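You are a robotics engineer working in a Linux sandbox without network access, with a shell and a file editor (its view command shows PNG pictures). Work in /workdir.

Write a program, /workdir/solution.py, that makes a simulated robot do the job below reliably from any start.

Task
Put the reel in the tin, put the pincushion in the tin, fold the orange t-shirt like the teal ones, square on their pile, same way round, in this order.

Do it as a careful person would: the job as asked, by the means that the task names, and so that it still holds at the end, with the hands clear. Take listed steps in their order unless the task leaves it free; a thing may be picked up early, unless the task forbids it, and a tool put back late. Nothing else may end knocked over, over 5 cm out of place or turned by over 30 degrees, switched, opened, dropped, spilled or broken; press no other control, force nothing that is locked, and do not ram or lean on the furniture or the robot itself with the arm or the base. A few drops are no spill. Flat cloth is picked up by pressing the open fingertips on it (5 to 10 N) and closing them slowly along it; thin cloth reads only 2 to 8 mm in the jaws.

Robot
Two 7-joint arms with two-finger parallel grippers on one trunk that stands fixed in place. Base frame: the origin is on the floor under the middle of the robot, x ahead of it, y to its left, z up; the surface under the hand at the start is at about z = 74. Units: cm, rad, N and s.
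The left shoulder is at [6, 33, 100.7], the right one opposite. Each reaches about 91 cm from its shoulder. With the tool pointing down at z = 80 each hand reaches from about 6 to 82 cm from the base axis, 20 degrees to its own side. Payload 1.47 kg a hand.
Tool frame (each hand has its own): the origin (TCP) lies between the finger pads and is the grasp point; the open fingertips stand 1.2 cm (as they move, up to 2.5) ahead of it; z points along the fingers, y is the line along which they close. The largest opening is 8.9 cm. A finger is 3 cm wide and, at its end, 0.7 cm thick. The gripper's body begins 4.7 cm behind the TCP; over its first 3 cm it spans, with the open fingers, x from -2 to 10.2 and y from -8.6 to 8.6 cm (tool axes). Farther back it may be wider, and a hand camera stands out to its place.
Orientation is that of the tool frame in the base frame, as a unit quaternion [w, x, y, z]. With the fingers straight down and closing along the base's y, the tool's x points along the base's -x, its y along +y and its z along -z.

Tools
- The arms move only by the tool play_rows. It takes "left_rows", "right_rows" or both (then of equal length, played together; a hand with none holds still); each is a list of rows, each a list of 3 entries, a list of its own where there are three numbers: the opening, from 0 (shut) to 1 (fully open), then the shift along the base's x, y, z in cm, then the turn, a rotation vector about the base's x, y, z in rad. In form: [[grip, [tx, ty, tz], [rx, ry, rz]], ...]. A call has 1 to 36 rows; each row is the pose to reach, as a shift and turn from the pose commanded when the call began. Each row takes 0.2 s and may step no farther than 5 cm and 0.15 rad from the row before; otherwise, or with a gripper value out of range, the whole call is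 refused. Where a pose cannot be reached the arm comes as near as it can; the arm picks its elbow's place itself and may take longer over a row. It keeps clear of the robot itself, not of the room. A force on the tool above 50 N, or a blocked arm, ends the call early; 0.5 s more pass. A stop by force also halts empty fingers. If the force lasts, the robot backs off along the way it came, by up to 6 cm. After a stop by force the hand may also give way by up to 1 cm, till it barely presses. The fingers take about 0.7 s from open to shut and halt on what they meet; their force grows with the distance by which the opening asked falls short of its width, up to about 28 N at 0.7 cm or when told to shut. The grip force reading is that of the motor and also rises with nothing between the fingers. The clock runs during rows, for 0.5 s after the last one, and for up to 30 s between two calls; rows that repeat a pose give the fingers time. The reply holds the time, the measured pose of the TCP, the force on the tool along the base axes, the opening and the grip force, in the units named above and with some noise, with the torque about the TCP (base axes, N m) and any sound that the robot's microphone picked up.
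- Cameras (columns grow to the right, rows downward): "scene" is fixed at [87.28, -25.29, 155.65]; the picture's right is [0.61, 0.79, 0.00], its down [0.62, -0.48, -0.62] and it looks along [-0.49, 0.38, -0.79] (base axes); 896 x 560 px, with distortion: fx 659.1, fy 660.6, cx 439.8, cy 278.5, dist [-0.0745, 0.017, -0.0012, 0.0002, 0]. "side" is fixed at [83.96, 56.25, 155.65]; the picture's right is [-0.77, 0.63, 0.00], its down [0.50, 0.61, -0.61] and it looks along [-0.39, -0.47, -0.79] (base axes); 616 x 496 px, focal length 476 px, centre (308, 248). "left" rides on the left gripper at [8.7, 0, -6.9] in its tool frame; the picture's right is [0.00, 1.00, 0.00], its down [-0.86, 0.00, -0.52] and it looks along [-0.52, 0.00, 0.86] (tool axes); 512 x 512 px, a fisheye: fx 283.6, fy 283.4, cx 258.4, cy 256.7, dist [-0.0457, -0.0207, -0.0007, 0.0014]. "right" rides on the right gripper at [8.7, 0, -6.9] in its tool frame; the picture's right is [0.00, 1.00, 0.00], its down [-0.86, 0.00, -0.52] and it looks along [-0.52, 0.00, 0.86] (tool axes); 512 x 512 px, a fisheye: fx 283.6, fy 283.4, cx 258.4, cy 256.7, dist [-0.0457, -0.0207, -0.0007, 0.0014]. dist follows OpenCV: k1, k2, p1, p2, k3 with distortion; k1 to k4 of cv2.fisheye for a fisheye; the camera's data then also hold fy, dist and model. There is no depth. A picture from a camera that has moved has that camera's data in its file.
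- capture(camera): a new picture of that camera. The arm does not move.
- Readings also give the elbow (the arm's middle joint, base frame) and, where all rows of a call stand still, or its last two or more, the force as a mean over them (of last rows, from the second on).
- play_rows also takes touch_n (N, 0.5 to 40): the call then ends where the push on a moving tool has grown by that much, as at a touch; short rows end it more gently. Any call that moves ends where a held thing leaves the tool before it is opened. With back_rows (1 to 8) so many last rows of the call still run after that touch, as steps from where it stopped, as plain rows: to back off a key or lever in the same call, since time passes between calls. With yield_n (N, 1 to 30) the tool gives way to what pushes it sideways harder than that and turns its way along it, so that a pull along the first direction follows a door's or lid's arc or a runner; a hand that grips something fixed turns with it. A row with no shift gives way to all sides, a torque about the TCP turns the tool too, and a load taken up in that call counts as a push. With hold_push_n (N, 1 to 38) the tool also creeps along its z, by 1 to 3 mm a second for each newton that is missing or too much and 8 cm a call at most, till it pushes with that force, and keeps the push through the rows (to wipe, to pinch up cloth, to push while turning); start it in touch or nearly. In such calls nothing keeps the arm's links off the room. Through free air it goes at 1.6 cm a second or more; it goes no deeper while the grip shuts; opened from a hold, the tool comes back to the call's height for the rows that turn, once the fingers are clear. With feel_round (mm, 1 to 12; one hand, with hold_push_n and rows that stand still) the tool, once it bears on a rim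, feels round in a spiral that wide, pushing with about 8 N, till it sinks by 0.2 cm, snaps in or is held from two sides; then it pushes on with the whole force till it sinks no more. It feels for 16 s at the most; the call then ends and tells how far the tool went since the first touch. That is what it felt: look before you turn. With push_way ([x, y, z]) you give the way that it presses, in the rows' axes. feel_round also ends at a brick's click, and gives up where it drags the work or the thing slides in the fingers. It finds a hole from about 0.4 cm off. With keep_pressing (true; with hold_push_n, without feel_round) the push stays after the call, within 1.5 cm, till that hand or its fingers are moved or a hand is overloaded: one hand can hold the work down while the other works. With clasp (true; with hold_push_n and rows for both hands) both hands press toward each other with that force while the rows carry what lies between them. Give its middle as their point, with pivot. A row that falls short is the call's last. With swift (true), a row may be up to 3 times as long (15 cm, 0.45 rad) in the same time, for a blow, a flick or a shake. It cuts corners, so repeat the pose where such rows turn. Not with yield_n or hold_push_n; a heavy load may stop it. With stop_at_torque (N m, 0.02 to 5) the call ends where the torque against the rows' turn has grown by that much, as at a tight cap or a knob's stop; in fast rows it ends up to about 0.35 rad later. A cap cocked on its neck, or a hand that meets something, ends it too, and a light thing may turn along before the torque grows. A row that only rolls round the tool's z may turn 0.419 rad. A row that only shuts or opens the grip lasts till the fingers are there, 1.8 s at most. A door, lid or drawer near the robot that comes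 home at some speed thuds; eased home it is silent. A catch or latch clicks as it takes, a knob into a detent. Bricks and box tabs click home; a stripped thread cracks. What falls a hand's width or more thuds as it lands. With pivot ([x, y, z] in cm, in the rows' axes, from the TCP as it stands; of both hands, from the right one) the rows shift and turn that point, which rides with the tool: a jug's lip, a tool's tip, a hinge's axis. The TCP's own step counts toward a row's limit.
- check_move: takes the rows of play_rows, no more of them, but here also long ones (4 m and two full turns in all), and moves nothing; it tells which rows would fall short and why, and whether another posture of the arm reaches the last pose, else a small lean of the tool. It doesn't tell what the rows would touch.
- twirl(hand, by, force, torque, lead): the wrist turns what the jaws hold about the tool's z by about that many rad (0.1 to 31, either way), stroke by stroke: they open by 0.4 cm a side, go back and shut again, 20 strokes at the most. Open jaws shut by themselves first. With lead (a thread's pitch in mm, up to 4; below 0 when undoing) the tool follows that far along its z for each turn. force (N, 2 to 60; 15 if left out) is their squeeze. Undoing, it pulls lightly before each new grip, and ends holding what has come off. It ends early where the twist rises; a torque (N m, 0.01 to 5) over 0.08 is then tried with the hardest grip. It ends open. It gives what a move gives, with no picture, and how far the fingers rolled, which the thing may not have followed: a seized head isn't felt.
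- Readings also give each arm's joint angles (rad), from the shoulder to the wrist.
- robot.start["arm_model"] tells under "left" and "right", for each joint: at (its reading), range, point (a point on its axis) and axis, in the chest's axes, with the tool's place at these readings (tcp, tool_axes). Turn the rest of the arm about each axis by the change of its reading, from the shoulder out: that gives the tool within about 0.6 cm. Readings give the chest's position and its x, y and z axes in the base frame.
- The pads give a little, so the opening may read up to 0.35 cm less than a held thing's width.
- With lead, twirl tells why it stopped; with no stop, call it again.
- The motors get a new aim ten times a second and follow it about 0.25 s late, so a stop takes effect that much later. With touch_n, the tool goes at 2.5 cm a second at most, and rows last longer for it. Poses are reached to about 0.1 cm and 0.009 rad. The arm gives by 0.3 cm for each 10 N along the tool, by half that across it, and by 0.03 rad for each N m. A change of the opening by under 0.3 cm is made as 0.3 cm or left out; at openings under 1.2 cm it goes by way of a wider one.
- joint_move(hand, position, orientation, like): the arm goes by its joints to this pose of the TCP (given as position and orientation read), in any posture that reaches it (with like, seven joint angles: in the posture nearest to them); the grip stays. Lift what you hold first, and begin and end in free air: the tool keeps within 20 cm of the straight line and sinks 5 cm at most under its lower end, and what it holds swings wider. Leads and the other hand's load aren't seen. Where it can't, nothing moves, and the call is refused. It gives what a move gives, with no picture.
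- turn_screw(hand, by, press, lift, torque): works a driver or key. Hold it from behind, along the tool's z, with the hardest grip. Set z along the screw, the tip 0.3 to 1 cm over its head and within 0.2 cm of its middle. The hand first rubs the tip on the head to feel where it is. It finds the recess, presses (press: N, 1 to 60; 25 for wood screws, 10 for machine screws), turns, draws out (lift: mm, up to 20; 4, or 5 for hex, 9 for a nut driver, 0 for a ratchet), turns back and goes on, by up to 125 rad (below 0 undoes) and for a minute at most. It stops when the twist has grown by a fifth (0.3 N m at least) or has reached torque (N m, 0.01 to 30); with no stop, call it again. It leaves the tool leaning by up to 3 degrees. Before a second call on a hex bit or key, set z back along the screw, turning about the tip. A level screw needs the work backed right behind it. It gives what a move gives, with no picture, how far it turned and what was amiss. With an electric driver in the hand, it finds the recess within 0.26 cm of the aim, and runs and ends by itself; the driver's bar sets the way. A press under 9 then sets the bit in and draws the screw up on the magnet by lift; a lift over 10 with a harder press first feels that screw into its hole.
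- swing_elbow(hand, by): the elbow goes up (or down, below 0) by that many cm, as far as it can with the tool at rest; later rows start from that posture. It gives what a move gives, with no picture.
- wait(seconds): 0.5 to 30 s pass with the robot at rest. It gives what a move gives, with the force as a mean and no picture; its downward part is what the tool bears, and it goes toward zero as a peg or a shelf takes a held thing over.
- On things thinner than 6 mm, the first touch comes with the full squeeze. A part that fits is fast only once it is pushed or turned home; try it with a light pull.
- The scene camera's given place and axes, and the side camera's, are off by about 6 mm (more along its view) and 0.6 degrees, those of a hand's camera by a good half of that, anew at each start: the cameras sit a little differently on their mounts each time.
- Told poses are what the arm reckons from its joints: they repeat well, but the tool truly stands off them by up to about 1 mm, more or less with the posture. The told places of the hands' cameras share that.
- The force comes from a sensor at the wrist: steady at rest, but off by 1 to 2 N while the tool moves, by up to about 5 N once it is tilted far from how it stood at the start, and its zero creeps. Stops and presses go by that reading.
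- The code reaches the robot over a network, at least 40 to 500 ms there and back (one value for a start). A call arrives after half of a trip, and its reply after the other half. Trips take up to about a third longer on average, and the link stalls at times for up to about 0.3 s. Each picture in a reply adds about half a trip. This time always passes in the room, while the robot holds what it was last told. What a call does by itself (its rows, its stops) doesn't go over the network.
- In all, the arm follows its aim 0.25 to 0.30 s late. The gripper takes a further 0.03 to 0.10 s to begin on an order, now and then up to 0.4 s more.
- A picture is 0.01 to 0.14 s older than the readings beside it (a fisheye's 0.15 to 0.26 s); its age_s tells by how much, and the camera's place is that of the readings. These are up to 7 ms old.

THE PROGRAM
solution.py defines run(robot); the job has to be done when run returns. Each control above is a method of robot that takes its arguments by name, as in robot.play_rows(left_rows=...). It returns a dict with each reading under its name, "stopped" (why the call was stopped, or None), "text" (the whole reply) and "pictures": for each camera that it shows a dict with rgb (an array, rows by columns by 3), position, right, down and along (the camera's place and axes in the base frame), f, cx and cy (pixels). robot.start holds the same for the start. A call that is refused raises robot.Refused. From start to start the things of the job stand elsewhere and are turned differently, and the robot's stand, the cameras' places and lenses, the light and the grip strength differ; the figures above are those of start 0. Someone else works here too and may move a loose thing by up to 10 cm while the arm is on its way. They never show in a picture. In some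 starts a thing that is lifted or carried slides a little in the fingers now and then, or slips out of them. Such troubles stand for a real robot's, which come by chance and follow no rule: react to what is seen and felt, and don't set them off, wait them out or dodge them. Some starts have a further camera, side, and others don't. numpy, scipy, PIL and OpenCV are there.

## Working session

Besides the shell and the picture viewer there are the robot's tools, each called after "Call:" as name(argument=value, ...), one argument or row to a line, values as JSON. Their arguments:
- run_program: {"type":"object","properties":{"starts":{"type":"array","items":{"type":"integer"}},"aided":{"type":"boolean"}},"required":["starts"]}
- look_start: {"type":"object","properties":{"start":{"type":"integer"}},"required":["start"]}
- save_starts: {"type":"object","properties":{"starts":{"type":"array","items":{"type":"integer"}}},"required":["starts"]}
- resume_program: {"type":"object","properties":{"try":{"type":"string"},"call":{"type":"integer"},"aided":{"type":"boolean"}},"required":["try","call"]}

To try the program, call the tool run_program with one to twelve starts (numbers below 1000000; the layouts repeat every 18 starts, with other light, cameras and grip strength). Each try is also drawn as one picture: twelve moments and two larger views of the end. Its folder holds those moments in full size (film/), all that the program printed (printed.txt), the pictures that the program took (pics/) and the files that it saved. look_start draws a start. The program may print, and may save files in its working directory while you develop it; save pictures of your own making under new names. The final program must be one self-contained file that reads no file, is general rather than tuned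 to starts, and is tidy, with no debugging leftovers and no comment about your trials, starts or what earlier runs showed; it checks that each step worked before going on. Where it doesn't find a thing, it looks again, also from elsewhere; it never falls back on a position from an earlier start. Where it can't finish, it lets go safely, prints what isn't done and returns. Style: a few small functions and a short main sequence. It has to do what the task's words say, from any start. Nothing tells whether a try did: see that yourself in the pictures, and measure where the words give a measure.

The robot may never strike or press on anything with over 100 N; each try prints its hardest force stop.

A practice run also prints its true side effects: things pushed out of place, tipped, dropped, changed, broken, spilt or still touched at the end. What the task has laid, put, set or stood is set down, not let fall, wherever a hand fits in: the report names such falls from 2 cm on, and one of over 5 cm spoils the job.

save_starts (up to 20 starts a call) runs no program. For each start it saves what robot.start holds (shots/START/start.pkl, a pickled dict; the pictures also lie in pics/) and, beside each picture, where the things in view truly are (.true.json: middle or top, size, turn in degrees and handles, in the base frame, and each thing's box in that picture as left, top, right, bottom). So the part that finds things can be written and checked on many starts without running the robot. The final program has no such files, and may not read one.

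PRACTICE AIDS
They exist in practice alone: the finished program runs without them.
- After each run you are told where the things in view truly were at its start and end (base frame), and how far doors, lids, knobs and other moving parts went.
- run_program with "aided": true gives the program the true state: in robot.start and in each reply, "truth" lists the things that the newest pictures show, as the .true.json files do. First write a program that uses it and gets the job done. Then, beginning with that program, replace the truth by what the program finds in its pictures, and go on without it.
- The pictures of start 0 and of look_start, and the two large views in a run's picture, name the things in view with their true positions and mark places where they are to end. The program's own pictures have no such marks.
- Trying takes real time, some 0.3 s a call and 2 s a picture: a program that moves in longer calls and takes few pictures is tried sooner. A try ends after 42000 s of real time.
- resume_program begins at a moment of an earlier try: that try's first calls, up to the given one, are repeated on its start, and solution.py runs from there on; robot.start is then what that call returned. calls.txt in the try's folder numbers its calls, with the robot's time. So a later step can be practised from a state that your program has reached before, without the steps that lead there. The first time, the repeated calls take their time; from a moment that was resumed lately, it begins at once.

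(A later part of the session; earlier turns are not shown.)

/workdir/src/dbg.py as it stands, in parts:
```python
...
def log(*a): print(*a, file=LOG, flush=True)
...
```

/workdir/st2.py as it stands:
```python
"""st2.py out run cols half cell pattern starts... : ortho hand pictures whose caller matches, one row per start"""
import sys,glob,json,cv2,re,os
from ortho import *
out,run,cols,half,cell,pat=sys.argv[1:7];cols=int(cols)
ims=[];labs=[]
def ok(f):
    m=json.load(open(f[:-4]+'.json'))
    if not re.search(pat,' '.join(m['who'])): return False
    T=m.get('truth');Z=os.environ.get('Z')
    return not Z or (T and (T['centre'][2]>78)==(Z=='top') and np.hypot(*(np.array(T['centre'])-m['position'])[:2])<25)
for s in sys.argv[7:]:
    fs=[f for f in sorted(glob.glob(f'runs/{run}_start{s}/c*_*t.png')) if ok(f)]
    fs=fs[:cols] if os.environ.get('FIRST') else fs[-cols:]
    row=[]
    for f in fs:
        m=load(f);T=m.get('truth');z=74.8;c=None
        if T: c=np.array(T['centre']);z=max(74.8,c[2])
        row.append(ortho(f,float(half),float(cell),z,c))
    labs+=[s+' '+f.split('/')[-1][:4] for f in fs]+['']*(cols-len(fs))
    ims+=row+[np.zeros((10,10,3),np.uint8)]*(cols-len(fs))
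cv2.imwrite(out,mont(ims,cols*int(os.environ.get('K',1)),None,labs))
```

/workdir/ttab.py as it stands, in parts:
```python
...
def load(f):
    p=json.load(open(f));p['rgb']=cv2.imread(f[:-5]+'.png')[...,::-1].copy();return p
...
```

```bash
cd /workdir; for s in 22 23; do echo == $s; grep '^M' runs/017_start$s/log.txt | sed -n '/M across/,$p' | cut -c1-250; done; for s in 18 19 20 21 25 29 33; do echo == $s; grep '^M' runs/017_start$s/log.txt | sed -n '/M misfit/,$p' | cut -c1-250; done
```

```text
== 22
M across 22.0 (s22.6 d17.7 a77)
M see t332 orange 1.2 (s21.7 d19.9 a83) [21.2,18.4] ends [11.1,11.3] [9.1,9.6,9.5] [8.9,9.6,8.8]  [[7.9,1.3],[5.3,-4.5],[2.4,-2.2],[-9.1,6.4],[9.3,3.4]] z79.5
M  stage 4 [[-0.7,-0.3],[-2.7,-6.4],[-5.8,-4.3],[-18.2,3.0],[0.5,1.9]] z79.5
M press 0.4 [-1.3,-0.1,4.6]
M slide (s21.7 d19.9 a83) (s27.1 d11.0 a86) (0.5,)
M see t345 orange 1.2 (s27.1 d11.2 a87) [21.1,18.6] ends [11.1,11.3] [9.2,9.7,9.7] [9.0,9.9,8.9]  [[8.0,1.3],[5.2,-4.7],[2.3,-2.4],[-9.2,6.2],[9.3,3.6]] z79.4
M see t348 teal 4.2 (s-22.9 d38.0 a-25) [21.1,17.4] ends [11.0,10.9] [8.5,9.0,9.2] [8.6,8.9,9.1] [('[0.2,-0.5]', 0), ('[0.9,-0.8]', -2)] 
M press -0.6 [-1.1,0.8,4.1]
M slide (s-22.9 d38.0 a-25) (s-0.8 d11.0 a69) (4.2,)
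M see t368 teal 4.2 (s-0.0 d13.3 a64) [21.1,17.6] ends [11.1,11.0] [8.4,9.2,9.4] [8.6,9.0,9.3] [('[-0.6,0.1]', 0), ('[0.2,-0.4]', -3)] 
M see t371 orange 1.2 (s27.0 d11.1 a86) [21.0,18.6] ends [11.0,11.2] [9.3,9.6,9.7] [8.9,9.8,8.9]  [[8.1,1.3],[5.3,-4.7],[2.4,-2.4],[-9.1,6.1],[9.4,3.6]] z79.4
M grip True [1.05, 0.65]
M see t400 orange 5.4 (s-0.6 d13.5 a60) [20.7,17.4] ends [10.6,11.2] [8.8,8.8,8.8] [8.5,8.9,8.8] [('[-0.2,0.5]', 4), ('[0.6,0.0]', 1)] [[9.0,2.7],[5.7,-2.9],[4.8,-3.3],[-9.6,5.6],[7.1,2.4]] z83.1
M misfit 0.6 [-0.2,-0.4] [-0.6,-0.1]
M see t401 teal+orange 5.2 (s-0.3 d13.3 a61) [21.1,18.0] ends [10.9,11.1] [8.9,8.5,9.4] [8.6,9.3,9.2] [('[-0.4,0.2]', 3), ('[0.4,-0.3]', 0)] [[8.8,2.2],[5.4,-3.4],[4.5,-3.8],[-9.7,5.5],[6.9,1.9]] z83.1
M press 0.5 [0.3,0.1,3.7]
M slide (s-0.3 d13.3 a61) (s-22.9 d38.0 a-25) (4.9,)
M see t418 teal+orange 5.2 (s-2.4 d16.5 a-29) [25.0,19.8] ends [13.0,15.0] [10.7,11.0,7.1] [10.4,10.1,10.8] [('[-4.0,-0.1]', -87), ('[-3.6,0.7]', 90)] [[-5.1,9.2],[9.8,5.3],[9.6,4.1],[2.4,0.2],[10.2,6.9]] z83.8
M press 0.5 [-0.1,0.3,3.4]
M slide (s-2.4 d16.5 a-29) (s-22.9 d38.0 a-25) (4.9,)
M see t432 teal+orange 5.2 (s-19.4 d34.6 a-42) [19.6,15.2] ends [11.6,10.1] [1.7,9.7,8.2] [7.3,7.1,7.2] [('[-28.7,-0.5]', -74), ('[-28.4,0.4]', -77)] [[-12.7,-0.3],[1.0,8.1],[1.2,6.9],[-0.1,-0.2],[0.5,10.0]] z82.2
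M press -1.9 [0.2,0.0,-0.1]
M slide (s-19.4 d34.6 a-42) (s-22.9 d38.0 a-25) (4.9,)
M see t449 teal+orange 5.2 (s-22.4 d37.1 a-29) [19.5,15.5] ends [11.6,10.0] [2.3,9.8,8.2] [7.4,7.4,7.1] [('[-31.7,7.3]', -87), ('[-31.3,8.1]', -90)] [[-12.3,-0.4],[1.0,8.1],[1.3,6.9],[0.1,-0.3],[0.5,10.0]] z81.7
M tin slid
== 23
M across 22.0 (s10.1 d21.8 a1)
M see t266 orange 1.2 (s10.7 d22.4 a-4) [22.2,18.1] ends [11.2,12.0] [9.0,9.5,9.4] [9.4,9.2,8.9]  [[5.9,3.4],[5.0,-1.5],[-5.9,-9.2],[1.0,-2.0],[10.7,-1.3]] z78.3
M  stage 4 [[-1.2,3.5],[-2.5,-1.3],[-14.0,-8.2],[-6.5,-1.5],[3.1,-1.6]] z78.3
M see t269 teal 4.2 (s-22.1 d34.2 a9) [21.1,17.4] ends [11.0,10.9] [8.5,9.0,9.2] [8.6,8.8,9.1] [('[-0.1,0.3]', 1), ('[1.3,0.1]', -2)] 
M press -0.3 [0.3,-0.1,3.4]
M slide (s-22.1 d34.2 a9) (s-15.6 d24.4 a17) (4.2,)
M see t282 teal 4.2 (s-15.7 d25.0 a11) [20.9,17.3] ends [10.9,10.8] [8.4,8.9,9.2] [8.6,8.8,9.0] [('[0.0,0.1]', 0), ('[1.3,-0.1]', -2)] 
M see t287 orange 1.2 (s10.7 d22.4 a-4) [22.2,18.1] ends [11.2,12.0] [9.0,9.5,9.2] [9.4,9.2,8.8]  [[5.9,3.5],[5.0,-1.5],[-5.9,-9.2],[1.0,-1.9],[10.7,-1.3]] z78.3
M grip True [0.72, 0.8]
M see t313 orange 5.4 (s-16.2 d25.0 a10) [21.6,18.9] ends [11.3,11.2] [9.0,9.8,9.8] [8.9,10.0,9.8] [('[0.1,0.6]', 1), ('[1.4,0.4]', -1)] [[6.2,3.5],[6.3,-0.3],[-2.6,-8.8],[2.4,-2.4],[9.8,-1.1]] z82.0
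M misfit 1.5 [-0.3,-1.5] [0.4,0.3]
M see t314 teal+orange 5.2 (s-16.2 d25.0 a11) [21.7,19.0] ends [11.3,11.3] [9.1,10.0,9.9] [8.9,10.0,9.8] [('[0.1,0.6]', 1), ('[1.4,0.5]', -1)] [[6.3,3.5],[6.4,-0.3],[-2.6,-8.7],[2.5,-2.4],[9.9,-1.1]] z82.0
M press 0.4 [0.4,0.1,4.0]
M slide (s-16.2 d25.0 a11) (s-22.1 d34.1 a9) (4.9,)
M see t327 teal+orange 5.2 (s-20.6 d32.4 a9) [21.7,19.3] ends [11.5,11.5] [9.5,10.1,10.1] [8.9,10.2,9.8] [('[-0.9,1.2]', 3), ('[0.5,1.1]', 0)] [[6.3,3.7],[6.5,-0.3],[-2.5,-8.5],[2.4,-2.3],[10.6,-1.7]] z81.7
M press 0.4 [0.3,0.1,3.8]
M slide (s-20.6 d32.4 a9) (s-22.1 d34.1 a9) (4.9,)
M see t339 teal+orange 5.2 (s-20.5 d32.4 a9) [21.9,19.5] ends [11.6,11.5] [9.6,10.3,10.1] [9.0,10.3,10.0] [('[-0.9,1.1]', 3), ('[0.5,0.9]', 0)] [[6.3,3.6],[6.5,-0.5],[-2.5,-8.6],[2.3,-2.5],[11.0,-2.3]] z82.1
M press 0.4 [-0.3,0.3,3.3]
M slide (s-20.5 d32.4 a9) (s-22.1 d34.1 a9) (4.9,)
M see t350 teal+orange 5.2 (s-20.8 d32.4 a10) [21.5,19.3] ends [11.4,11.1] [9.6,10.0,10.2] [8.9,10.1,10.2] [('[-0.8,1.4]', 2), ('[0.6,1.2]', -1)] [[6.6,3.7],[6.7,-0.5],[-2.4,-8.2],[2.5,-2.4],[11.5,-3.0]] z82.7
M press 0.4 [-0.6,0.5,3.6]
M slide (s-20.8 d32.4 a10) (s-22.1 d34.1 a9) (4.9,)
== 18
M misfit 2.1 [-0.3,-2.1] [1.4,-0.5]
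M see t318 teal+orange 5.2 (s-25.6 d24.0 a9) [22.6,18.8] ends [11.8,11.6] [8.8,9.2,9.8] [9.1,9.5,9.9] [('[-0.8,1.1]', 2), ('[0.6,0.9]', -1)] [[7.4,2.4],[5.5,-1.1],[2.1,-1.8],[3.1,-3.9],[10.0,1.0]] z81.6
M press 0.3 [-1.7,-0.7,3.2]
M slide (s-25.6 d24.0 a9) (s-37.7 d36.5 a33) (4.9,)
M see t332 teal+orange 5.2 (s-37.9 d35.8 a32) [22.5,18.8] ends [11.6,11.7] [8.8,9.2,9.8] [9.2,9.5,9.8] [('[-0.6,1.3]', 3), ('[0.2,0.3]', 0)] [[7.6,2.8],[5.7,-0.9],[2.5,-1.6],[3.4,-4.0],[10.4,1.1]] z81.3
== 19
M misfit 1.4 [0.4,-1.4] [0.6,1.3]
M see t349 teal+orange 5.2 (s-24.4 d21.8 a11) [21.1,19.6] ends [11.0,11.1] [9.6,10.2,10.3] [9.0,10.0,10.3] [('[-0.4,-0.1]', 0), ('[1.0,-0.2]', -2)] [[7.2,2.0],[7.3,-1.8],[1.6,-5.9],[2.1,-0.3],[10.2,0.0]] z82.1
M press 0.3 [-0.9,-0.6,4.2]
M slide (s-24.4 d21.8 a11) (s-33.5 d34.0 a27) (4.9,)
M see t364 teal+orange 5.2 (s-33.2 d33.5 a25) [21.2,19.7] ends [11.0,11.0] [9.7,10.2,10.3] [9.0,10.0,10.2] [('[-0.6,0.1]', 1), ('[0.3,-0.9]', -2)] [[7.6,2.2],[7.3,-1.7],[1.7,-6.2],[2.2,-0.4],[10.6,-0.0]] z81.7
== 20
M misfit 1.4 [-1.4,-0.3] [0.7,0.6]
M see t358 teal+orange 5.2 (s-4.1 d15.1 a45) [23.1,18.4] ends [12.0,11.9] [8.8,9.5,9.5] [9.0,9.3,9.5] [('[-1.0,-0.7]', 1), ('[-0.2,-1.4]', -2)] [[5.4,2.4],[4.6,-2.3],[6.3,-3.2],[5.1,-3.5],[9.2,0.3]] z81.7
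M press 0.4 [0.0,-0.6,3.9]
M slide (s-4.1 d15.1 a45) (s-22.9 d37.3 a-31) (4.9,)
M see t373 teal+orange 5.2 (s-21.2 d37.3 a-25) [22.7,18.4] ends [11.8,12.1] [8.7,9.3,9.6] [9.0,9.4,9.6] [('[-0.7,-0.5]', 3), ('[0.2,-0.8]', 1)] [[5.7,2.7],[4.9,-1.9],[6.7,-2.9],[5.6,-3.4],[9.6,0.3]] z81.7
M tin slid
== 21
M misfit 1.6 [-0.0,-1.4] [0.1,1.6]
M see t346 teal+orange 5.2 (s-17.2 d28.1 a14) [21.8,20.5] ends [11.4,11.0] [9.9,10.5,10.7] [9.6,10.4,10.9] [('[-0.9,-0.6]', -1), ('[0.5,-0.8]', -3)] [[7.1,2.7],[7.4,-3.9],[-2.7,-9.5],[2.4,-2.8],[8.7,-0.3]] z81.9
M press 0.3 [-0.3,-0.1,4.1]
M slide (s-17.2 d28.1 a14) (s-0.5 d31.9 a19) (4.9,)
M see t366 teal+orange 5.2 (s-2.7 d31.3 a19) [21.5,19.9] ends [11.1,11.0] [9.7,10.4,10.3] [9.4,9.9,10.4] [('[-0.6,-0.6]', -1), ('[0.6,-1.0]', -4)] [[7.7,3.1],[8.0,-4.0],[-2.8,-9.6],[2.9,-2.3],[9.8,0.6]] z81.7
M press 0.4 [-0.3,0.0,3.8]
M slide (s-2.7 d31.3 a19) (s-0.5 d31.9 a19) (4.9,)
M see t388 teal+orange 5.2 (s-1.1 d31.7 a19) [21.4,19.9] ends [11.2,11.0] [9.6,10.3,10.3] [9.4,9.9,10.3] [('[-0.6,-0.7]', -1), ('[0.6,-1.1]', -4)] [[7.6,3.0],[8.1,-3.9],[-2.7,-9.6],[2.9,-2.3],[9.9,0.7]] z81.6
== 25
M misfit 2.6 [-1.2,-2.6] [-0.4,1.3]
M see t397 teal+orange 5.2 (s-28.6 d17.7 a4) [21.0,20.8] ends [11.2,11.0] [10.0,10.6,11.2] [10.4,10.7,10.4] [('[1.0,0.3]', 0), ('[2.2,-0.1]', -2)] [[8.1,2.4],[5.7,-4.4],[-3.6,-9.6],[4.7,2.1],[9.7,-1.8]] z82.4
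M press 0.1 [0.1,0.3,4.8]
M slide (s-28.6 d17.7 a4) (s-16.4 d26.3 a-21) (4.9,)
M see t414 teal+orange 5.2 (s-17.3 d25.3 a-21) [21.3,20.9] ends [11.4,11.1] [10.4,10.7,11.1] [10.7,10.2,10.3] [('[0.9,0.4]', 0), ('[1.8,-0.1]', -2)] [[8.3,2.5],[6.1,-4.8],[-3.5,-9.6],[4.7,2.3],[10.2,-1.6]] z82.3
== 29
M misfit 1.2 [-0.5,-1.2] [0.4,0.9]
M see t357 teal+orange 5.2 (s-8.3 d14.6 a48) [22.4,19.5] ends [11.7,11.7] [8.9,10.0,10.5] [9.4,9.9,10.4] [('[-1.2,-0.2]', 2), ('[-0.5,-0.8]', -1)] [[5.7,1.4],[6.4,-7.4],[1.6,-1.6],[1.8,3.7],[9.3,0.2]] z81.5
M press 0.3 [-0.3,0.8,4.6]
M slide (s-8.3 d14.6 a48) (s-27.4 d31.0 a-10) (4.9,)
M see t372 teal+orange 5.2 (s-26.8 d30.9 a-8) [22.4,19.4] ends [11.7,11.7] [9.0,9.8,10.5] [9.3,9.9,10.3] [('[-1.0,-0.4]', 2), ('[0.2,-1.5]', -1)] [[5.8,1.1],[6.5,-7.6],[1.7,-1.7],[2.1,3.3],[9.6,-0.1]] z81.3
M tin slid
== 33
M misfit 1.7 [-1.7,-1.2] [0.5,0.4]
M see t328 teal+orange 5.2 (s-25.2 d15.7 a10) [23.5,19.1] ends [12.2,12.3] [9.3,9.7,9.9] [8.9,9.9,10.0] [('[0.8,0.4]', 1), ('[2.2,0.1]', -2)] [[5.0,1.6],[4.6,-2.6],[3.1,-7.2],[1.8,-1.0],[11.1,0.5]] z82.0
M press 0.3 [0.9,0.4,4.0]
M slide (s-25.2 d15.7 a10) (s-27.1 d19.5 a34) (4.9,)
M see t339 teal+orange 5.2 (s-26.7 d18.7 a28) [23.1,19.3] ends [11.9,12.0] [9.5,9.8,9.9] [9.1,10.0,9.9] [('[0.4,0.4]', -3), ('[1.4,-0.6]', -6)] [[5.0,1.4],[4.7,-2.6],[3.5,-7.3],[1.9,-1.2],[11.1,0.2]] z81.7
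M tin slid
```

```bash
cd /workdir; for s in 18 19 20 21 22 23 24 25 27 29 33 34; do echo == $s; grep -E "^#.*\['slide:|^M slide|^M press|^M misfit" runs/017_start$s/log.txt | sed -e 's/ e=[-0-9]* q=\[[^]]*\]//g' -e "s/ r=[0-9]*//" | awk '/M press/{p=$0; getline; a=$0; getline; getline; print p " | " a " | " $0; next} /misfit/{print "loaded:"}' | sed -e "s/\['slide[^]]*\]//" -e 's/play_//' -e 's/M slide//' -e 's/M press//' -e 's/ o=8.[0-9]*//' | grep -E '4\.2,|4\.9,' | cut -c1-170; done
```

```text
== 18
 -0.3 [-2.9,0.0,3.9] | #138  13  t=279.8 R[64.8,-23.8,79.0] F[0.0,-1.3,2.7] |  (s-37.7 d36.4 a33) (s-24.4 d22.9 a13) (4.2,)
 0.3 [-1.7,-0.7,3.2] | #161  13  t=328.8 R[78.4,-36.9,80.4] F[-2.0,-0.5,2.6] |  (s-25.6 d24.0 a9) (s-37.7 d36.5 a33) (4.9,)
== 19
 -0.4 [-1.2,-0.9,4.0] | #140  9  t=306.1 R[64.0,-24.2,78.9] F[1.8,-1.1,3.4] |  (s-33.6 d34.0 a26) (s-24.1 d21.2 a11) (4.2,)
 0.3 [-0.9,-0.6,4.2] | #163  9  t=361.1 R[76.5,-33.4,80.4] F[-2.5,-0.1,3.5] |  (s-24.4 d21.8 a11) (s-33.5 d34.0 a27) (4.9,)
== 20
 -0.4 [-0.3,0.5,3.5] | #160  19  t=321.2 R[39.5,-45.7,79.0] F[0.8,-2.5,3.2] |  (s-23.0 d37.3 a-31) (s-4.9 d13.3 a50) (4.2,)
 0.4 [0.0,-0.6,3.9] | #182  17  t=369.9 R[43.8,-75.3,80.3] F[-0.3,1.2,1.8] |  (s-4.1 d15.1 a45) (s-22.9 d37.3 a-31) (4.9,)
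== 21
 -0.2 [-0.3,0.1,3.7] | #66  16  t=115.2 R[73.8,-21.2,79.1] F[-0.8,1.4,3.5] |  (s-1.1 d31.6 a19) (s-21.7 d31.9 a0) (4.2,)
 0.4 [-0.6,-0.1,4.3] | #123  4  t=257.4 L[78.8,14.9,75.8] F[-1.3,-0.7,5.1] |  (s13.4 d32.9 a-175) (s14.1 d37.4 a-179) ()
 -0.4 [-1.0,-0.5,4.7] | #151  5  t=307.9 R[69.7,-16.7,79.0] F[2.0,-0.4,3.4] |  (s-20.6 d32.6 a2) (s-17.2 d27.8 a14) (4.2,)
 0.3 [-0.3,-0.1,4.1] | #174  13  t=357.9 R[73.4,-0.2,80.4] F[-0.8,-1.5,3.2] |  (s-17.2 d28.1 a14) (s-0.5 d31.9 a19) (4.9,)
 0.4 [-0.3,0.0,3.8] | #184  3  t=379.0 R[73.5,-0.1,80.6] F[-1.1,-1.8,3.6] |  (s-2.7 d31.3 a19) (s-0.5 d31.9 a19) (4.9,)
== 22
 -0.6 [-1.1,0.8,4.1] | #188  21  t=364.1 R[43.5,-44.7,78.8] F[-0.4,-1.8,4.2] |  (s-22.9 d38.0 a-25) (s-0.8 d11.0 a69) (4.2,)
 0.5 [0.3,0.1,3.7] | #210  21  t=412.7 R[46.9,-79.3,80.4] F[0.0,0.0,-0.4] |  (s-0.3 d13.3 a61) (s-22.9 d38.0 a-25) (4.9,)
 0.5 [-0.1,0.3,3.4] | #220  19  t=428.6 R[46.8,-79.3,80.4] F[0.0,0.1,-0.5] |  (s-2.4 d16.5 a-29) (s-22.9 d38.0 a-25) (4.9,)
 -1.9 [0.2,0.0,-0.1] | #231  5  t=444.9 R[47.0,-79.2,78.1] F[0.1,0.5,-0.3] |  (s-19.4 d34.6 a-42) (s-22.9 d38.0 a-25) (4.9,)
== 23
 -0.3 [0.3,-0.1,3.4] | #145  7  t=278.1 R[71.3,-14.9,79.0] F[1.5,0.2,2.3] |  (s-22.1 d34.2 a9) (s-15.6 d24.4 a17) (4.2,)
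 0.4 [0.4,0.1,4.0] | #167  7  t=323.1 R[80.6,-21.3,80.5] F[-1.2,0.8,2.8] |  (s-16.2 d25.0 a11) (s-22.1 d34.1 a9) (4.9,)
 0.4 [0.3,0.1,3.8] | #176  3  t=336.4 R[80.6,-21.2,80.5] F[-1.5,0.8,2.7] |  (s-20.6 d32.4 a9) (s-22.1 d34.1 a9) (4.9,)
 0.4 [-0.3,0.3,3.3] | #185  3  t=346.7 R[80.6,-21.3,80.5] F[-1.6,1.1,2.4] |  (s-20.5 d32.4 a9) (s-22.1 d34.1 a9) (4.9,)
 0.4 [-0.6,0.5,3.6] | #194  3  t=359.2 R[80.6,-21.4,80.6] F[-1.6,0.8,2.6] |  (s-20.8 d32.4 a10) (s-22.1 d34.1 a9) (4.9,)
== 24
 -0.2 [-1.7,-0.4,4.4] | #149  11  t=266.1 R[61.7,-26.4,79.1] F[1.3,-0.7,2.6] |  (s-38.3 d36.2 a-12) (s-27.5 d19.6 a8) (4.2,)
 0.2 [-1.1,-0.5,5.2] | #170  13  t=308.1 R[78.4,-36.8,80.3] F[-1.7,0.6,2.8] |  (s-27.4 d20.1 a5) (s-38.2 d36.2 a-11) (4.9,)
 0.2 [-0.8,0.1,4.0] | #178  3  t=318.7 R[78.4,-36.8,80.3] F[-1.9,0.5,2.8] |  (s-37.1 d34.4 a-5) (s-38.2 d36.2 a-11) (4.9,)
== 25
 -0.4 [-1.6,-0.4,5.2] | #69  16  t=126.2 R[68.9,-35.9,79.0] F[-0.8,1.7,3.9] |  (s-16.4 d26.3 a-21) (s-36.7 d26.3 a0) (4.2,)
 -0.6 [-1.0,-0.3,4.1] | #155  7  t=355.7 R[60.7,-27.1,78.9] F[1.7,-1.3,3.6] |  (s-35.8 d26.3 a-1) (s-27.5 d18.1 a6) (4.2,)
 0.1 [0.1,0.3,4.8] | #178  9  t=409.7 R[68.6,-16.0,80.0] F[-1.4,-1.5,3.6] |  (s-28.6 d17.7 a4) (s-16.4 d26.3 a-21) (4.9,)
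== 27
 -0.4 [-1.4,0.2,5.3] | #170  9  t=347.6 R[56.2,-31.5,79.0] F[2.1,-1.4,3.9] |  (s-42.8 d22.4 a23) (s-31.7 d14.5 a3) (4.2,)
 0.0 [0.4,0.0,4.5] | #193  10  t=394.7 R[64.0,-42.2,80.1] F[-0.4,0.7,2.2] |  (s-32.7 d14.4 a5) (s-42.8 d22.4 a24) (4.9,)
== 29
 -0.5 [-1.2,1.2,4.2] | #165  15  t=322.0 R[38.4,-47.0,79.0] F[0.3,-1.8,4.3] |  (s-27.4 d31.1 a-10) (s-8.2 d13.2 a51) (4.2,)
 0.3 [-0.3,0.8,4.6] | #186  15  t=367.8 R[38.3,-73.0,80.4] F[-0.5,2.6,4.2] |  (s-8.3 d14.6 a48) (s-27.4 d31.0 a-10) (4.9,)
== 33
 -0.4 [-2.0,-0.1,5.3] | #159  5  t=292.1 R[62.7,-24.4,79.0] F[1.1,-1.2,4.6] |  (s-27.1 d19.5 a34) (s-24.3 d15.9 a6) (4.2,)
 0.3 [0.9,0.4,4.0] | #181  5  t=335.9 R[66.1,-27.0,80.4] F[-1.9,1.4,3.6] |  (s-25.2 d15.7 a10) (s-27.1 d19.5 a34) (4.9,)
== 34
 -0.3 [-1.5,0.2,4.5] | #150  15  t=302.2 R[63.4,-25.0,79.0] F[1.5,-0.6,4.0] |  (s-39.8 d35.4 a-17) (s-25.6 d21.0 a11) (4.2,)
 0.4 [-0.9,-0.1,4.4] | #171  15  t=343.7 R[77.7,-39.0,80.3] F[-0.6,-0.1,-0.3] |  (s-25.5 d20.5 a12) (s-39.6 d35.3 a-17) (4.9,)
 0.4 [-1.0,0.3,5.6] | #182  7  t=358.8 R[77.7,-38.9,80.3] F[-0.7,0.0,0.1] |  (s-33.9 d29.7 a11) (s-39.6 d35.3 a-17) (4.9,)
 0.1 [-1.7,-0.7,5.2] | #194  7  t=373.5 R[77.6,-38.7,80.2] F[-0.9,0.9,3.2] |  (s-34.3 d29.8 a9) (s-39.6 d35.3 a-17) (4.9,)
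 0.2 [0.3,0.5,3.7] | #203  3  t=386.2 R[77.7,-38.8,80.2] F[-1.2,1.2,2.4] |  (s-38.4 d34.3 a-8) (s-39.6 d35.3 a-17) (4.9,)
```

```bash
cd /workdir; ls runs/017_start18 | grep -v '^c[0-9]'; tail -c 1500 runs/017_start18/printed.txt; python3 - <<'E'
import json,glob
for s in (18,19,20,21,23,25,29,33,24,27,34):
    f=sorted(glob.glob(f'runs/017_start{s}/c*.json'))
    for g in f[::-1]:
        m=json.load(open(g))
        if m['truth']: break
    print(s,g[-14:],{k:v for k,v in m['truth'].items() if k not in('box','name','own_corners')})
E
```

```text
calls.txt
film
film.png
log.txt
pics
printed.txt
solution.py
18 c175_left.json {'centre': [76.9, -37.6, 79.3], 'corners': [[80.9, -23.9, 78.8], [63.6, -35.6, 79.6], [73.1, -49.9, 79.3], [91.3, -40.0, 78.1]], 'top_z': 81.3, 'lies_open': 0.28, 'neck': [86.1, -30.7, 78.6]}
19 c176_left.json {'centre': [75.6, -33.7, 79.4], 'corners': [[79.7, -20.2, 78.5], [62.8, -29.2, 79.4], [70.9, -45.8, 79.5], [89.3, -38.3, 78.5]], 'top_z': 81.7, 'lies_open': 0.29, 'neck': [85.8, -28.7, 78.2]}
20 202_right.json {'centre': [44.1, -73.6, 79.4], 'corners': [[48.9, -61.0, 79.8], [32.9, -67.1, 79.4], [40.0, -87.9, 77.7], [55.3, -81.7, 80.2]], 'top_z': 81.7, 'lies_open': 0.29, 'neck': [48.7, -82.9, 78.3]}
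21 c198_left.json {'centre': [72.5, -0.9, 79.4], 'corners': [[78.9, 12.2, 78.7], [61.0, 4.9, 79.3], [66.8, -12.2, 79.3], [85.4, -6.5, 80.6]], 'top_z': 81.6, 'lies_open': 0.29, 'neck': [82.6, 3.5, 78.3]}
23 188_right.json {'centre': [79.2, -21.1, 79.3], 'corners': [[88.4, -11.0, 79.0], [69.3, -12.7, 80.7], [71.1, -30.3, 79.5], [91.9, -28.5, 75.4]], 'top_z': 82.7, 'lies_open': 0.29, 'neck': [91.2, -20.9, 77.4]}
25 c192_left.json {'centre': [67.1, -16.8, 79.5], 'corners': [[62.4, -4.1, 79.8], [54.6, -23.0, 79.5], [73.5, -29.2, 80.1], [80.8, -10.0, 79.4]], 'top_z': 82.3, 'lies_open': 0.3, 'neck': [76.7, -21.7, 78.3]}
29 206_right.json {'centre': [37.2, -71.9, 79.4], 'corners': [[37.5, -58.8, 79.3], [24.3, -69.6, 79.7], [36.3, -86.0, 79.9], [51.2, -73.9, 78.9]], 'top_z': 81.3, 'lies_open': 0.28, 'neck': [44.5, -80.1, 78.3]}
33 c202_left.json {'centre': [64.7, -27.5, 79.5], 'corners': [[70.5, -13.4, 78.9], [51.8, -23.9, 79.8], [60.0, -39.4, 79.0], [79.3, -30.1, 78.6]], 'top_z': 81.7, 'lies_open': 0.3, 'neck': [75.1, -21.4, 78.6]}
24 c190_left.json {'centre': [75.9, -35.4, 79.3], 'corners': [[68.3, -27.0, 80.6], [65.1, -44.6, 79.5], [86.1, -45.3, 79.0], [86.8, -26.6, 78.1]], 'top_z': 83.4, 'lies_open': 0.31, 'neck': [87.6, -36.1, 78.3]}
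27 c198_left.json {'centre': [61.9, -41.9, 79.3], 'corners': [[63.8, -27.0, 76.5], [50.2, -37.9, 79.4], [57.3, -54.6, 79.9], [76.6, -46.2, 77.6]], 'top_z': 82.2, 'lies_open': 0.32, 'neck': [72.3, -36.3, 78.4]}
34 197_right.json {'centre': [77.0, -39.1, 79.1], 'corners': [[78.3, -24.8, 79.2], [64.7, -44.0, 78.7], [88.0, -49.9, 76.2], [88.8, -33.4, 76.8]], 'top_z': 82.4, 'lies_open': 0.31, 'neck': [86.5, -44.2, 74.8]}
```

```bash
cd /workdir; cat ortho.py mont.py | head -60; Z=top K=4 python3 st2.py view/a.png 017 1 17 .09 'see_folded' 18 19 20 21 23 25 29 33
```

```text
"""ortho.py out cols half cell file... : top-down redraw of hand pictures with truth marks"""
import sys,cv2,json,numpy as np
from mont import mont
G={};exec(open('/workdir/src/a_motion.py').read()+open('/workdir/src/b_vision.py').read(),G)
def load(f):
    m=json.load(open(f[:-4]+'.json'));m['rgb']=cv2.imread(f);return m
def ortho(f,half=32,cell=.15,z=74.6,c=None):
    m=load(f);T=m.get('truth')
    if c is None:
        c=np.array(m['position'])+np.array(m['along'])*(m['position'][2]-74)/max(-m['along'][2],.3)
        if T and T['neck'][2]>70:c=np.array(T['centre'])
    v=G['Map'](m,G['at'](c,z),half,cell,rows=(-1,0,0),columns=(0,-1,0));im=v.rgb.copy()
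    if T:
        for k,p in enumerate(T['own_corners']+[T['neck']]):
            i=((np.array(p)-v.origin)@v.axes.T/v.cell).astype(int);cv2.putText(im,'0123N'[k],(int(i[1])-4,int(i[0])+4),0,.45,(255,255,255),1)
    return im
if __name__=='__main__':
    fs=sys.argv[5:]
    cv2.imwrite(sys.argv[1],mont([ortho(f,float(sys.argv[3]),float(sys.argv[4])) for f in fs],int(sys.argv[2]),None,[f.split('/')[-2][9:]+' '+f.split('/')[-1][:4] for f in fs]))
import sys,cv2,numpy as np
def mont(ims,cols,w=None,labels=None):
    out=[]
    for i,im in enumerate(ims):
        if isinstance(im,str): im=cv2.imread(im)
        if w: im=cv2.resize(im,(w,int(im.shape[0]*w/im.shape[1])),interpolation=cv2.INTER_AREA)
        im=im.copy()
        if labels: cv2.putText(im,str(labels[i]),(5,18),0,0.6,(0,200,255),2)
        out.append(im)
    H=max(o.shape[0] for o in out);W=max(o.shape[1] for o in out)
    rows=(len(out)+cols-1)//cols
    M=np.zeros((rows*H,cols*W,3),np.uint8)
    for i,o in enumerate(out): M[i//cols*H:i//cols*H+o.shape[0],i%cols*W:i%cols*W+o.shape[1]]=o
    return M
if __name__=='__main__':
    fs=sys.argv[4:]
    cv2.imwrite(sys.argv[1],mont(fs,int(sys.argv[2]),int(sys.argv[3]),[f.split('/')[-1][:-4] for f in fs]))
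```

View /workdir/view/a.png

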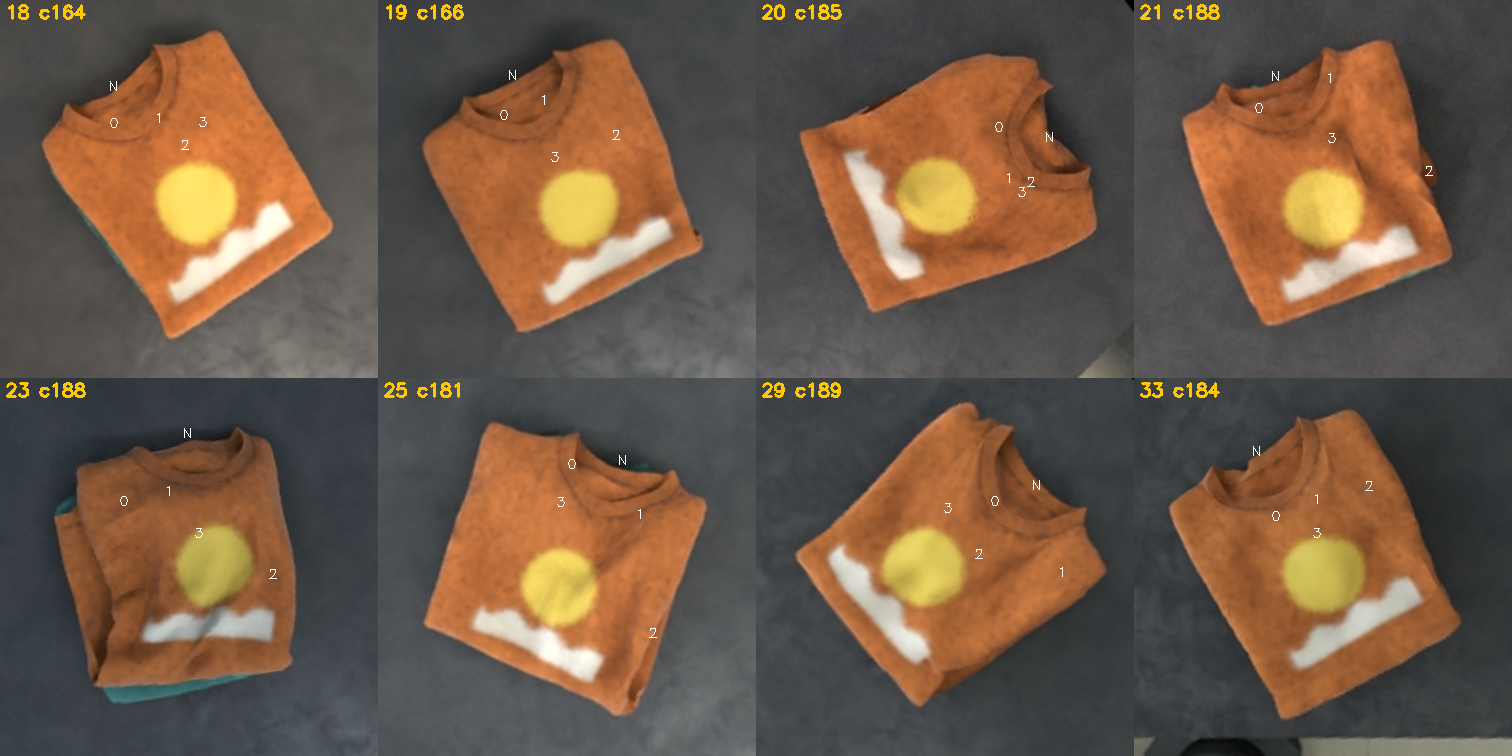

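```bash
cd /workdir; grep -h 'M var' runs/017_start{18,19,20,21,22,23,24,25,27,29,33,34}/log.txt; grep -B6 'M see t380' runs/017_start27/log.txt | cut -c1-250;  grep -A4 'M misfit' runs/017_start27/log.txt | cut -c1-250; grep -h 'M pick' runs/01[467]_start*/log.txt | awk '{print $3, ($5=="None"?"None":"ok")}' | sort | uniq -c; grep -h TEXT runs/017_start*/log.txt | sed -e 's/[-0-9.]\+/N/g' | cut -c1-150 | sort | uniq -c | sort -rn | head -20
```

```text
M var 0 (0, 0, 2, 18, 3.4, 0.8, 2.5)
M var 17 (0, 0, 2, 18, 3.4, 0.8, 2.5)
M var 4 (0, 0, 0.5, 18, 4.2, 1.2, 4)
M var 14 (0, 0, 2, 18, 3.4, 0.8, 2.5)
M var 11 (0, 1.5, 2, 18, 3.4, 0.8, 2.5)
M var 17 (0, 0, 2, 18, 3.4, 0.8, 2.5)
M var 3 (1.5, 0, 2, 20.5, 4.2, 1.2, 2.5)
M var 0 (0, 0, 2, 18, 3.4, 0.8, 2.5)
M var 16 (0, 0, 0.5, 22.5, 3.4, 0.8, 2.5)
M var 11 (0, 1.5, 2, 18, 3.4, 0.8, 2.5)
M var 0 (0, 0, 2, 18, 3.4, 0.8, 2.5)
M var 6 (0, 1.5, 0.5, 20.5, 4.2, 0.6, 4)
#182 play_ 5 ['let_go:1004', 'lay_on_pile:1422'] t=374.1 r=7242 L[44.8,-26.0,92.8] F[0.4,0.5,0.0] o=3.25 e=10 q=[-1.7,-0.8,2.5,1.2,0.3,1.1,2.5] R[45.5,-39.0,92.7] F[0.5,-0.1,0.5] o=3.19 e=-29 q=[-0.6,-0.3,0.4,2.5,0.4,0.8,1.0]
#183 play_ 28 ['look_at_cloth:789', 'see_folded:802'] t=378.8 r=7250 L[38.2,25.8,115.5] F[0.1,-0.4,-0.2] o=8.57 e=49 q=[-1.8,0.7,2.5,1.9,-0.4,1.8,0.9] R[45.5,-39.1,92.6] F[0.7,-0.4,0.4] o=3.19 e=-29 q=[-0.6,-0.3,0.4,2.5,0.4,0.8,1.0]
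   TEXT ['the left forearm leant on something, up to 21 N', 'stops so far: 1', 'stopped in row 16 (left hand): the arm was blocked (forearm on something outside); the commanded pose is now the measured one']
#184 swing 0 ['raise_elbow:255', 'look_at_cloth:789'] t=380.3 r=7253 L[38.2,25.8,115.5] F[0.4,-0.1,-0.3] o=8.57 e=41 q=[-2.4,0.5,2.8,2.0,-0.2,1.6,0.6]
   TEXT ['left hand out of reach, approached as far as the arm can: row 1', 'stops so far: 1']
#185 pic c185_right ['look_at_cloth:789', 'see_folded:802'] [[[62.1, -19.5, 76.6], [62.5, -37.2, 79.0], [60.3, -30.5, 78.7], [51.2, -22.7, 77.5]], [66.3, -30.5, 78.3], 0.32, 82.3]
M see t380 orange 5.4 (s-36.6 d14.9 a9) [21.9,13.7] ends [12.0,11.5] [5.4,2.3,7.7] [6.2,7.5,7.4] [('[0.6,4.2]', -4), ('[1.8,3.5]', -7)] [[8.2,15.5],[5.8,-2.0],[4.7,4.9],[-3.1,14.1],[10.6,4.0]] z82.3
M misfit 4.7 [-1.0,-2.8] [0.6,-4.7]
#186 play_ 11 ['look_at_cloth:789', 'see_folded:802'] t=383.6 r=7261 L[36.9,36.0,120.0] F[0.0,-0.4,0.1] o=8.87 e=43 q=[-2.4,0.6,2.6,1.8,-0.3,1.9,0.3] R[49.7,-31.9,106.2] F[0.8,0.0,0.2] o=3.19 e=-31 q=[-0.3,-0.2,0.3,2.0,0.1,1.2,-0.1]
   TEXT ['stops so far: 1']
#187 swing 0 ['raise_elbow:255', 'look_at_cloth:789'] t=384.8 r=7264 L[37.0,36.0,120.0] F[0.0,0.0,-0.2] o=8.87 e=40 q=[-2.6,0.5,2.7,1.8,-0.2,1.8,0.2]
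   TEXT ['left hand out of reach, approached as far as the arm can: row 1', 'stops so far: 1']
     12 pincushion ok
     12 reel ok
     53    TEXT ["stopped in row N (right hand): the force on the tool changed by as much as was asked; the commanded pose now lies on the row's line, as far 
     27    TEXT ['right hand out of reach, approached as far as the arm can: row N']
     21    TEXT ["stopped in row N (left hand): the force on the tool changed by as much as was asked; the commanded pose now lies on the row's line, as far a
     18    TEXT ['left hand out of reach, approached as far as the arm can: row N']
      9    TEXT ['stops so far: N']
      2    TEXT ['left hand out of reach, approached as far as the arm can: row N', 'stops so far: N']
      1    TEXT ['the left forearm leant on something, up to N N', 'stops so far: N', 'stopped in row N (left hand): the arm was blocked (forearm on something
      1    TEXT ['stops so far: N', "stopped in row N (right hand): the force on the tool changed by as much as was asked; the commanded pose now lies on the 
```

```bash
cd /workdir; cat > post.py <<'E'
"""post.py run : first calls where an arm's posture is off"""
import re,sys,glob,json
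for f in sorted(glob.glob(f'runs/{sys.argv[1]}_start*/log.txt')):
    out=[];bad={'L':False,'R':False};emax=0
    for l in open(f):
        if 'leant' in l or 'blocked' in l or 'above' in l: out.append(l.strip()[:110])
        if not l.startswith('#'): continue
        for m in re.finditer(r'([LR])(\[[^]]*\]) F\[[^]]*\] o=\S+ e=(\S+) q=(\[[^]]*\])',l):
            h,p,e,q=m[1],m[2],float(m[3]),json.loads(m[4])
            if h=='L' and int(l.split()[0][1:])>2: emax=max(emax,e)
            b=abs(q[2])>1.2 or abs(q[4])>1.7
            if b!=bad[h] and int(l.split()[0][1:])>2: out.append(f"{'OFF' if b else 'ok '} {l.split()[0]} {re.search(r'\[.*?\]',l)[0]} {h}{p} e={e} q={m[4]}")
            bad[h]=b
    print(f.split('/')[1],'left elbow max',emax);[print('   ',o) for o in out[:int(sys.argv[2]) if len(sys.argv)>2 else 6]]
E
python3 post.py 017; python3 post.py 016 4
```

```text
017_start18 left elbow max 44.0
    OFF #144 ['pinch:984', 'take:1311'] R[61.1,-6.8,82.0] e=-13.0 q=[-1.9,-0.8,2.2,1.8,0.9,0.8,1.3]
017_start19 left elbow max 42.0
017_start20 left elbow max 35.0
017_start21 left elbow max 42.0
    OFF #127 ['pinch:984', 'take:1311'] R[48.2,6.4,81.7] e=-8.0 q=[-1.4,-0.9,1.9,1.8,1.1,1.0,1.6]
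017_start22 left elbow max 51.0
    OFF #194 ['pinch:984', 'take:1311'] L[51.8,-26.5,82.1] e=6.0 q=[-1.7,-1.1,2.4,1.2,0.6,0.7,-0.1]
017_start23 left elbow max 40.0
017_start24 left elbow max 44.0
017_start25 left elbow max 46.0
    OFF #131 ['pinch:984', 'take:1311'] R[46.5,-2.6,81.8] e=-17.0 q=[-1.5,-0.5,2.1,2.2,0.7,0.7,1.7]
017_start27 left elbow max 49.0
    OFF #176 ['pinch:984', 'take:1311'] L[58.9,-0.8,82.0] e=11.0 q=[-1.8,-0.8,2.2,1.7,0.8,0.8,1.9]
    TEXT ['the left forearm leant on something, up to 21 N', 'stops so far: 1', 'stopped in row 16 (left hand): th
017_start29 left elbow max 36.0
017_start33 left elbow max 41.0
    OFF #128 ['pinch:984', 'take:1311'] R[52.9,2.7,81.8] e=-12.0 q=[-1.7,-0.7,2.2,1.8,0.8,0.8,1.7]
017_start34 left elbow max 41.0
016_start0 left elbow max 44.0
016_start1 left elbow max 44.0
    OFF #161 ['pinch:983', 'take:1310'] R[60.8,-2.9,81.9] e=-8.0 q=[-1.7,-1.0,2.0,1.7,1.0,1.0,1.7]
016_start14 left elbow max 39.0
016_start15 left elbow max 40.0
016_start16 left elbow max 41.0
016_start2 left elbow max 34.0
016_start4 left elbow max 34.0
016_start5 left elbow max 43.0
016_start6 left elbow max 44.0
016_start7 left elbow max 45.0
016_start8 left elbow max 41.0
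    OFF #161 ['pinch:983', 'take:1310'] R[49.9,6.0,81.7] e=-7.0 q=[-1.5,-1.0,1.9,1.7,1.0,1.1,1.7]
016_start9 left elbow max 41.0
```

```bash
cd /workdir; for s in 18 19 20 21 22 23 25 29 33; do echo == $s $(grep -B8 'M  stage 0' runs/017_start$s/log.txt | grep 'M grip'); grep 'M  stage' runs/017_start$s/log.txt | python3 -c "
import sys,re,json
o=[]
for l in sys.stdin:
    P=json.loads(re.search(r'\[\[.*\]\]',l)[0]); o.append(f'{P[2]}{P[3]}'.replace(' ',''))
print(' | '.join(o))"; done; FIRST=1 K=3 python3 st2.py view/a.png 017 2 27 .22 'see_strip' 18 19 20 21 22 23 25 29 33
```

```text
== 18 M grip True [0.37, 0.41]
[-32.8,-0.5][-36.2,-5.0] | [-16.7,-5.2][-21.9,-4.8] | [-9.2,-2.6][-12.7,-5.0] | [-5.6,-2.3][-5.9,-4.8] | [-5.6,-2.3][-6.0,-4.9]
== 19 M grip True [0.32, 0.24]
[-33.2,-0.3][-34.5,-4.4] | [-17.8,-6.6][-20.1,-0.8] | [-12.0,-4.2][-15.0,0.4] | [-8.2,-4.1][-10.2,1.2] | [-8.4,-4.1][-10.4,1.1]
== 20 M grip True [0.48, 0.77]
[-37.0,-1.6][-36.4,-4.8] | [-17.3,-5.6][-20.8,-4.6] | [-5.9,-4.1][-10.7,-4.7] | [-1.0,-3.2][-4.9,-4.9] | [-1.0,-3.3][-5.1,-4.9]
== 21 M grip True [0.4, 0.32]
[-36.7,5.1][-35.3,-4.2] | [-16.8,-7.6][-21.4,-3.3] | [-15.5,-7.7][-14.9,-3.2] | [-11.4,-8.1][-9.8,-3.0] | [-11.4,-8.1][-10.0,-3.0]
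== 22 M grip True [0.19, 0.37]
[-35.7,-4.9][-34.5,1.3] | [-17.4,-7.2][-23.0,4.1] | [-9.4,-4.5][-22.2,4.3] | [-5.5,-4.3][-17.7,2.9] | [-5.8,-4.3][-18.2,3.0]
== 23 M grip True [0.52, 0.36]
[-34.8,-5.3][-34.5,-2.3] | [-21.5,-7.0][-17.6,-2.2] | [-17.2,-8.5][-10.3,-2.0] | [-13.9,-8.3][-6.4,-1.5] | [-14.0,-8.2][-6.5,-1.5]
== 25 M grip True [0.32, 0.43]
[-34.8,3.2][-36.4,-1.8] | [-18.7,-7.9][-21.4,-0.8] | [-17.1,-8.2][-10.7,-0.7] | [-15.0,-7.6][-6.9,-1.0] | [-15.1,-7.5][-6.9,-1.0]
== 29 M grip True [0.4, 0.48]
[-33.7,0.9][-34.2,2.7] | [-15.0,-3.7][-18.8,6.5] | [-8.6,-3.6][-8.5,5.0] | [-6.4,-2.9][-5.5,4.1] | [-6.5,-3.0][-5.7,4.0]
== 33 M grip True [0.68, 0.33]
[-34.3,2.5][-34.5,-1.5] | [-18.4,-7.5][-18.8,-1.6] | [-12.9,-6.8][-11.9,-0.9] | [-9.5,-6.6][-7.2,-0.3] | [-9.5,-6.7][-7.3,-0.3]
```

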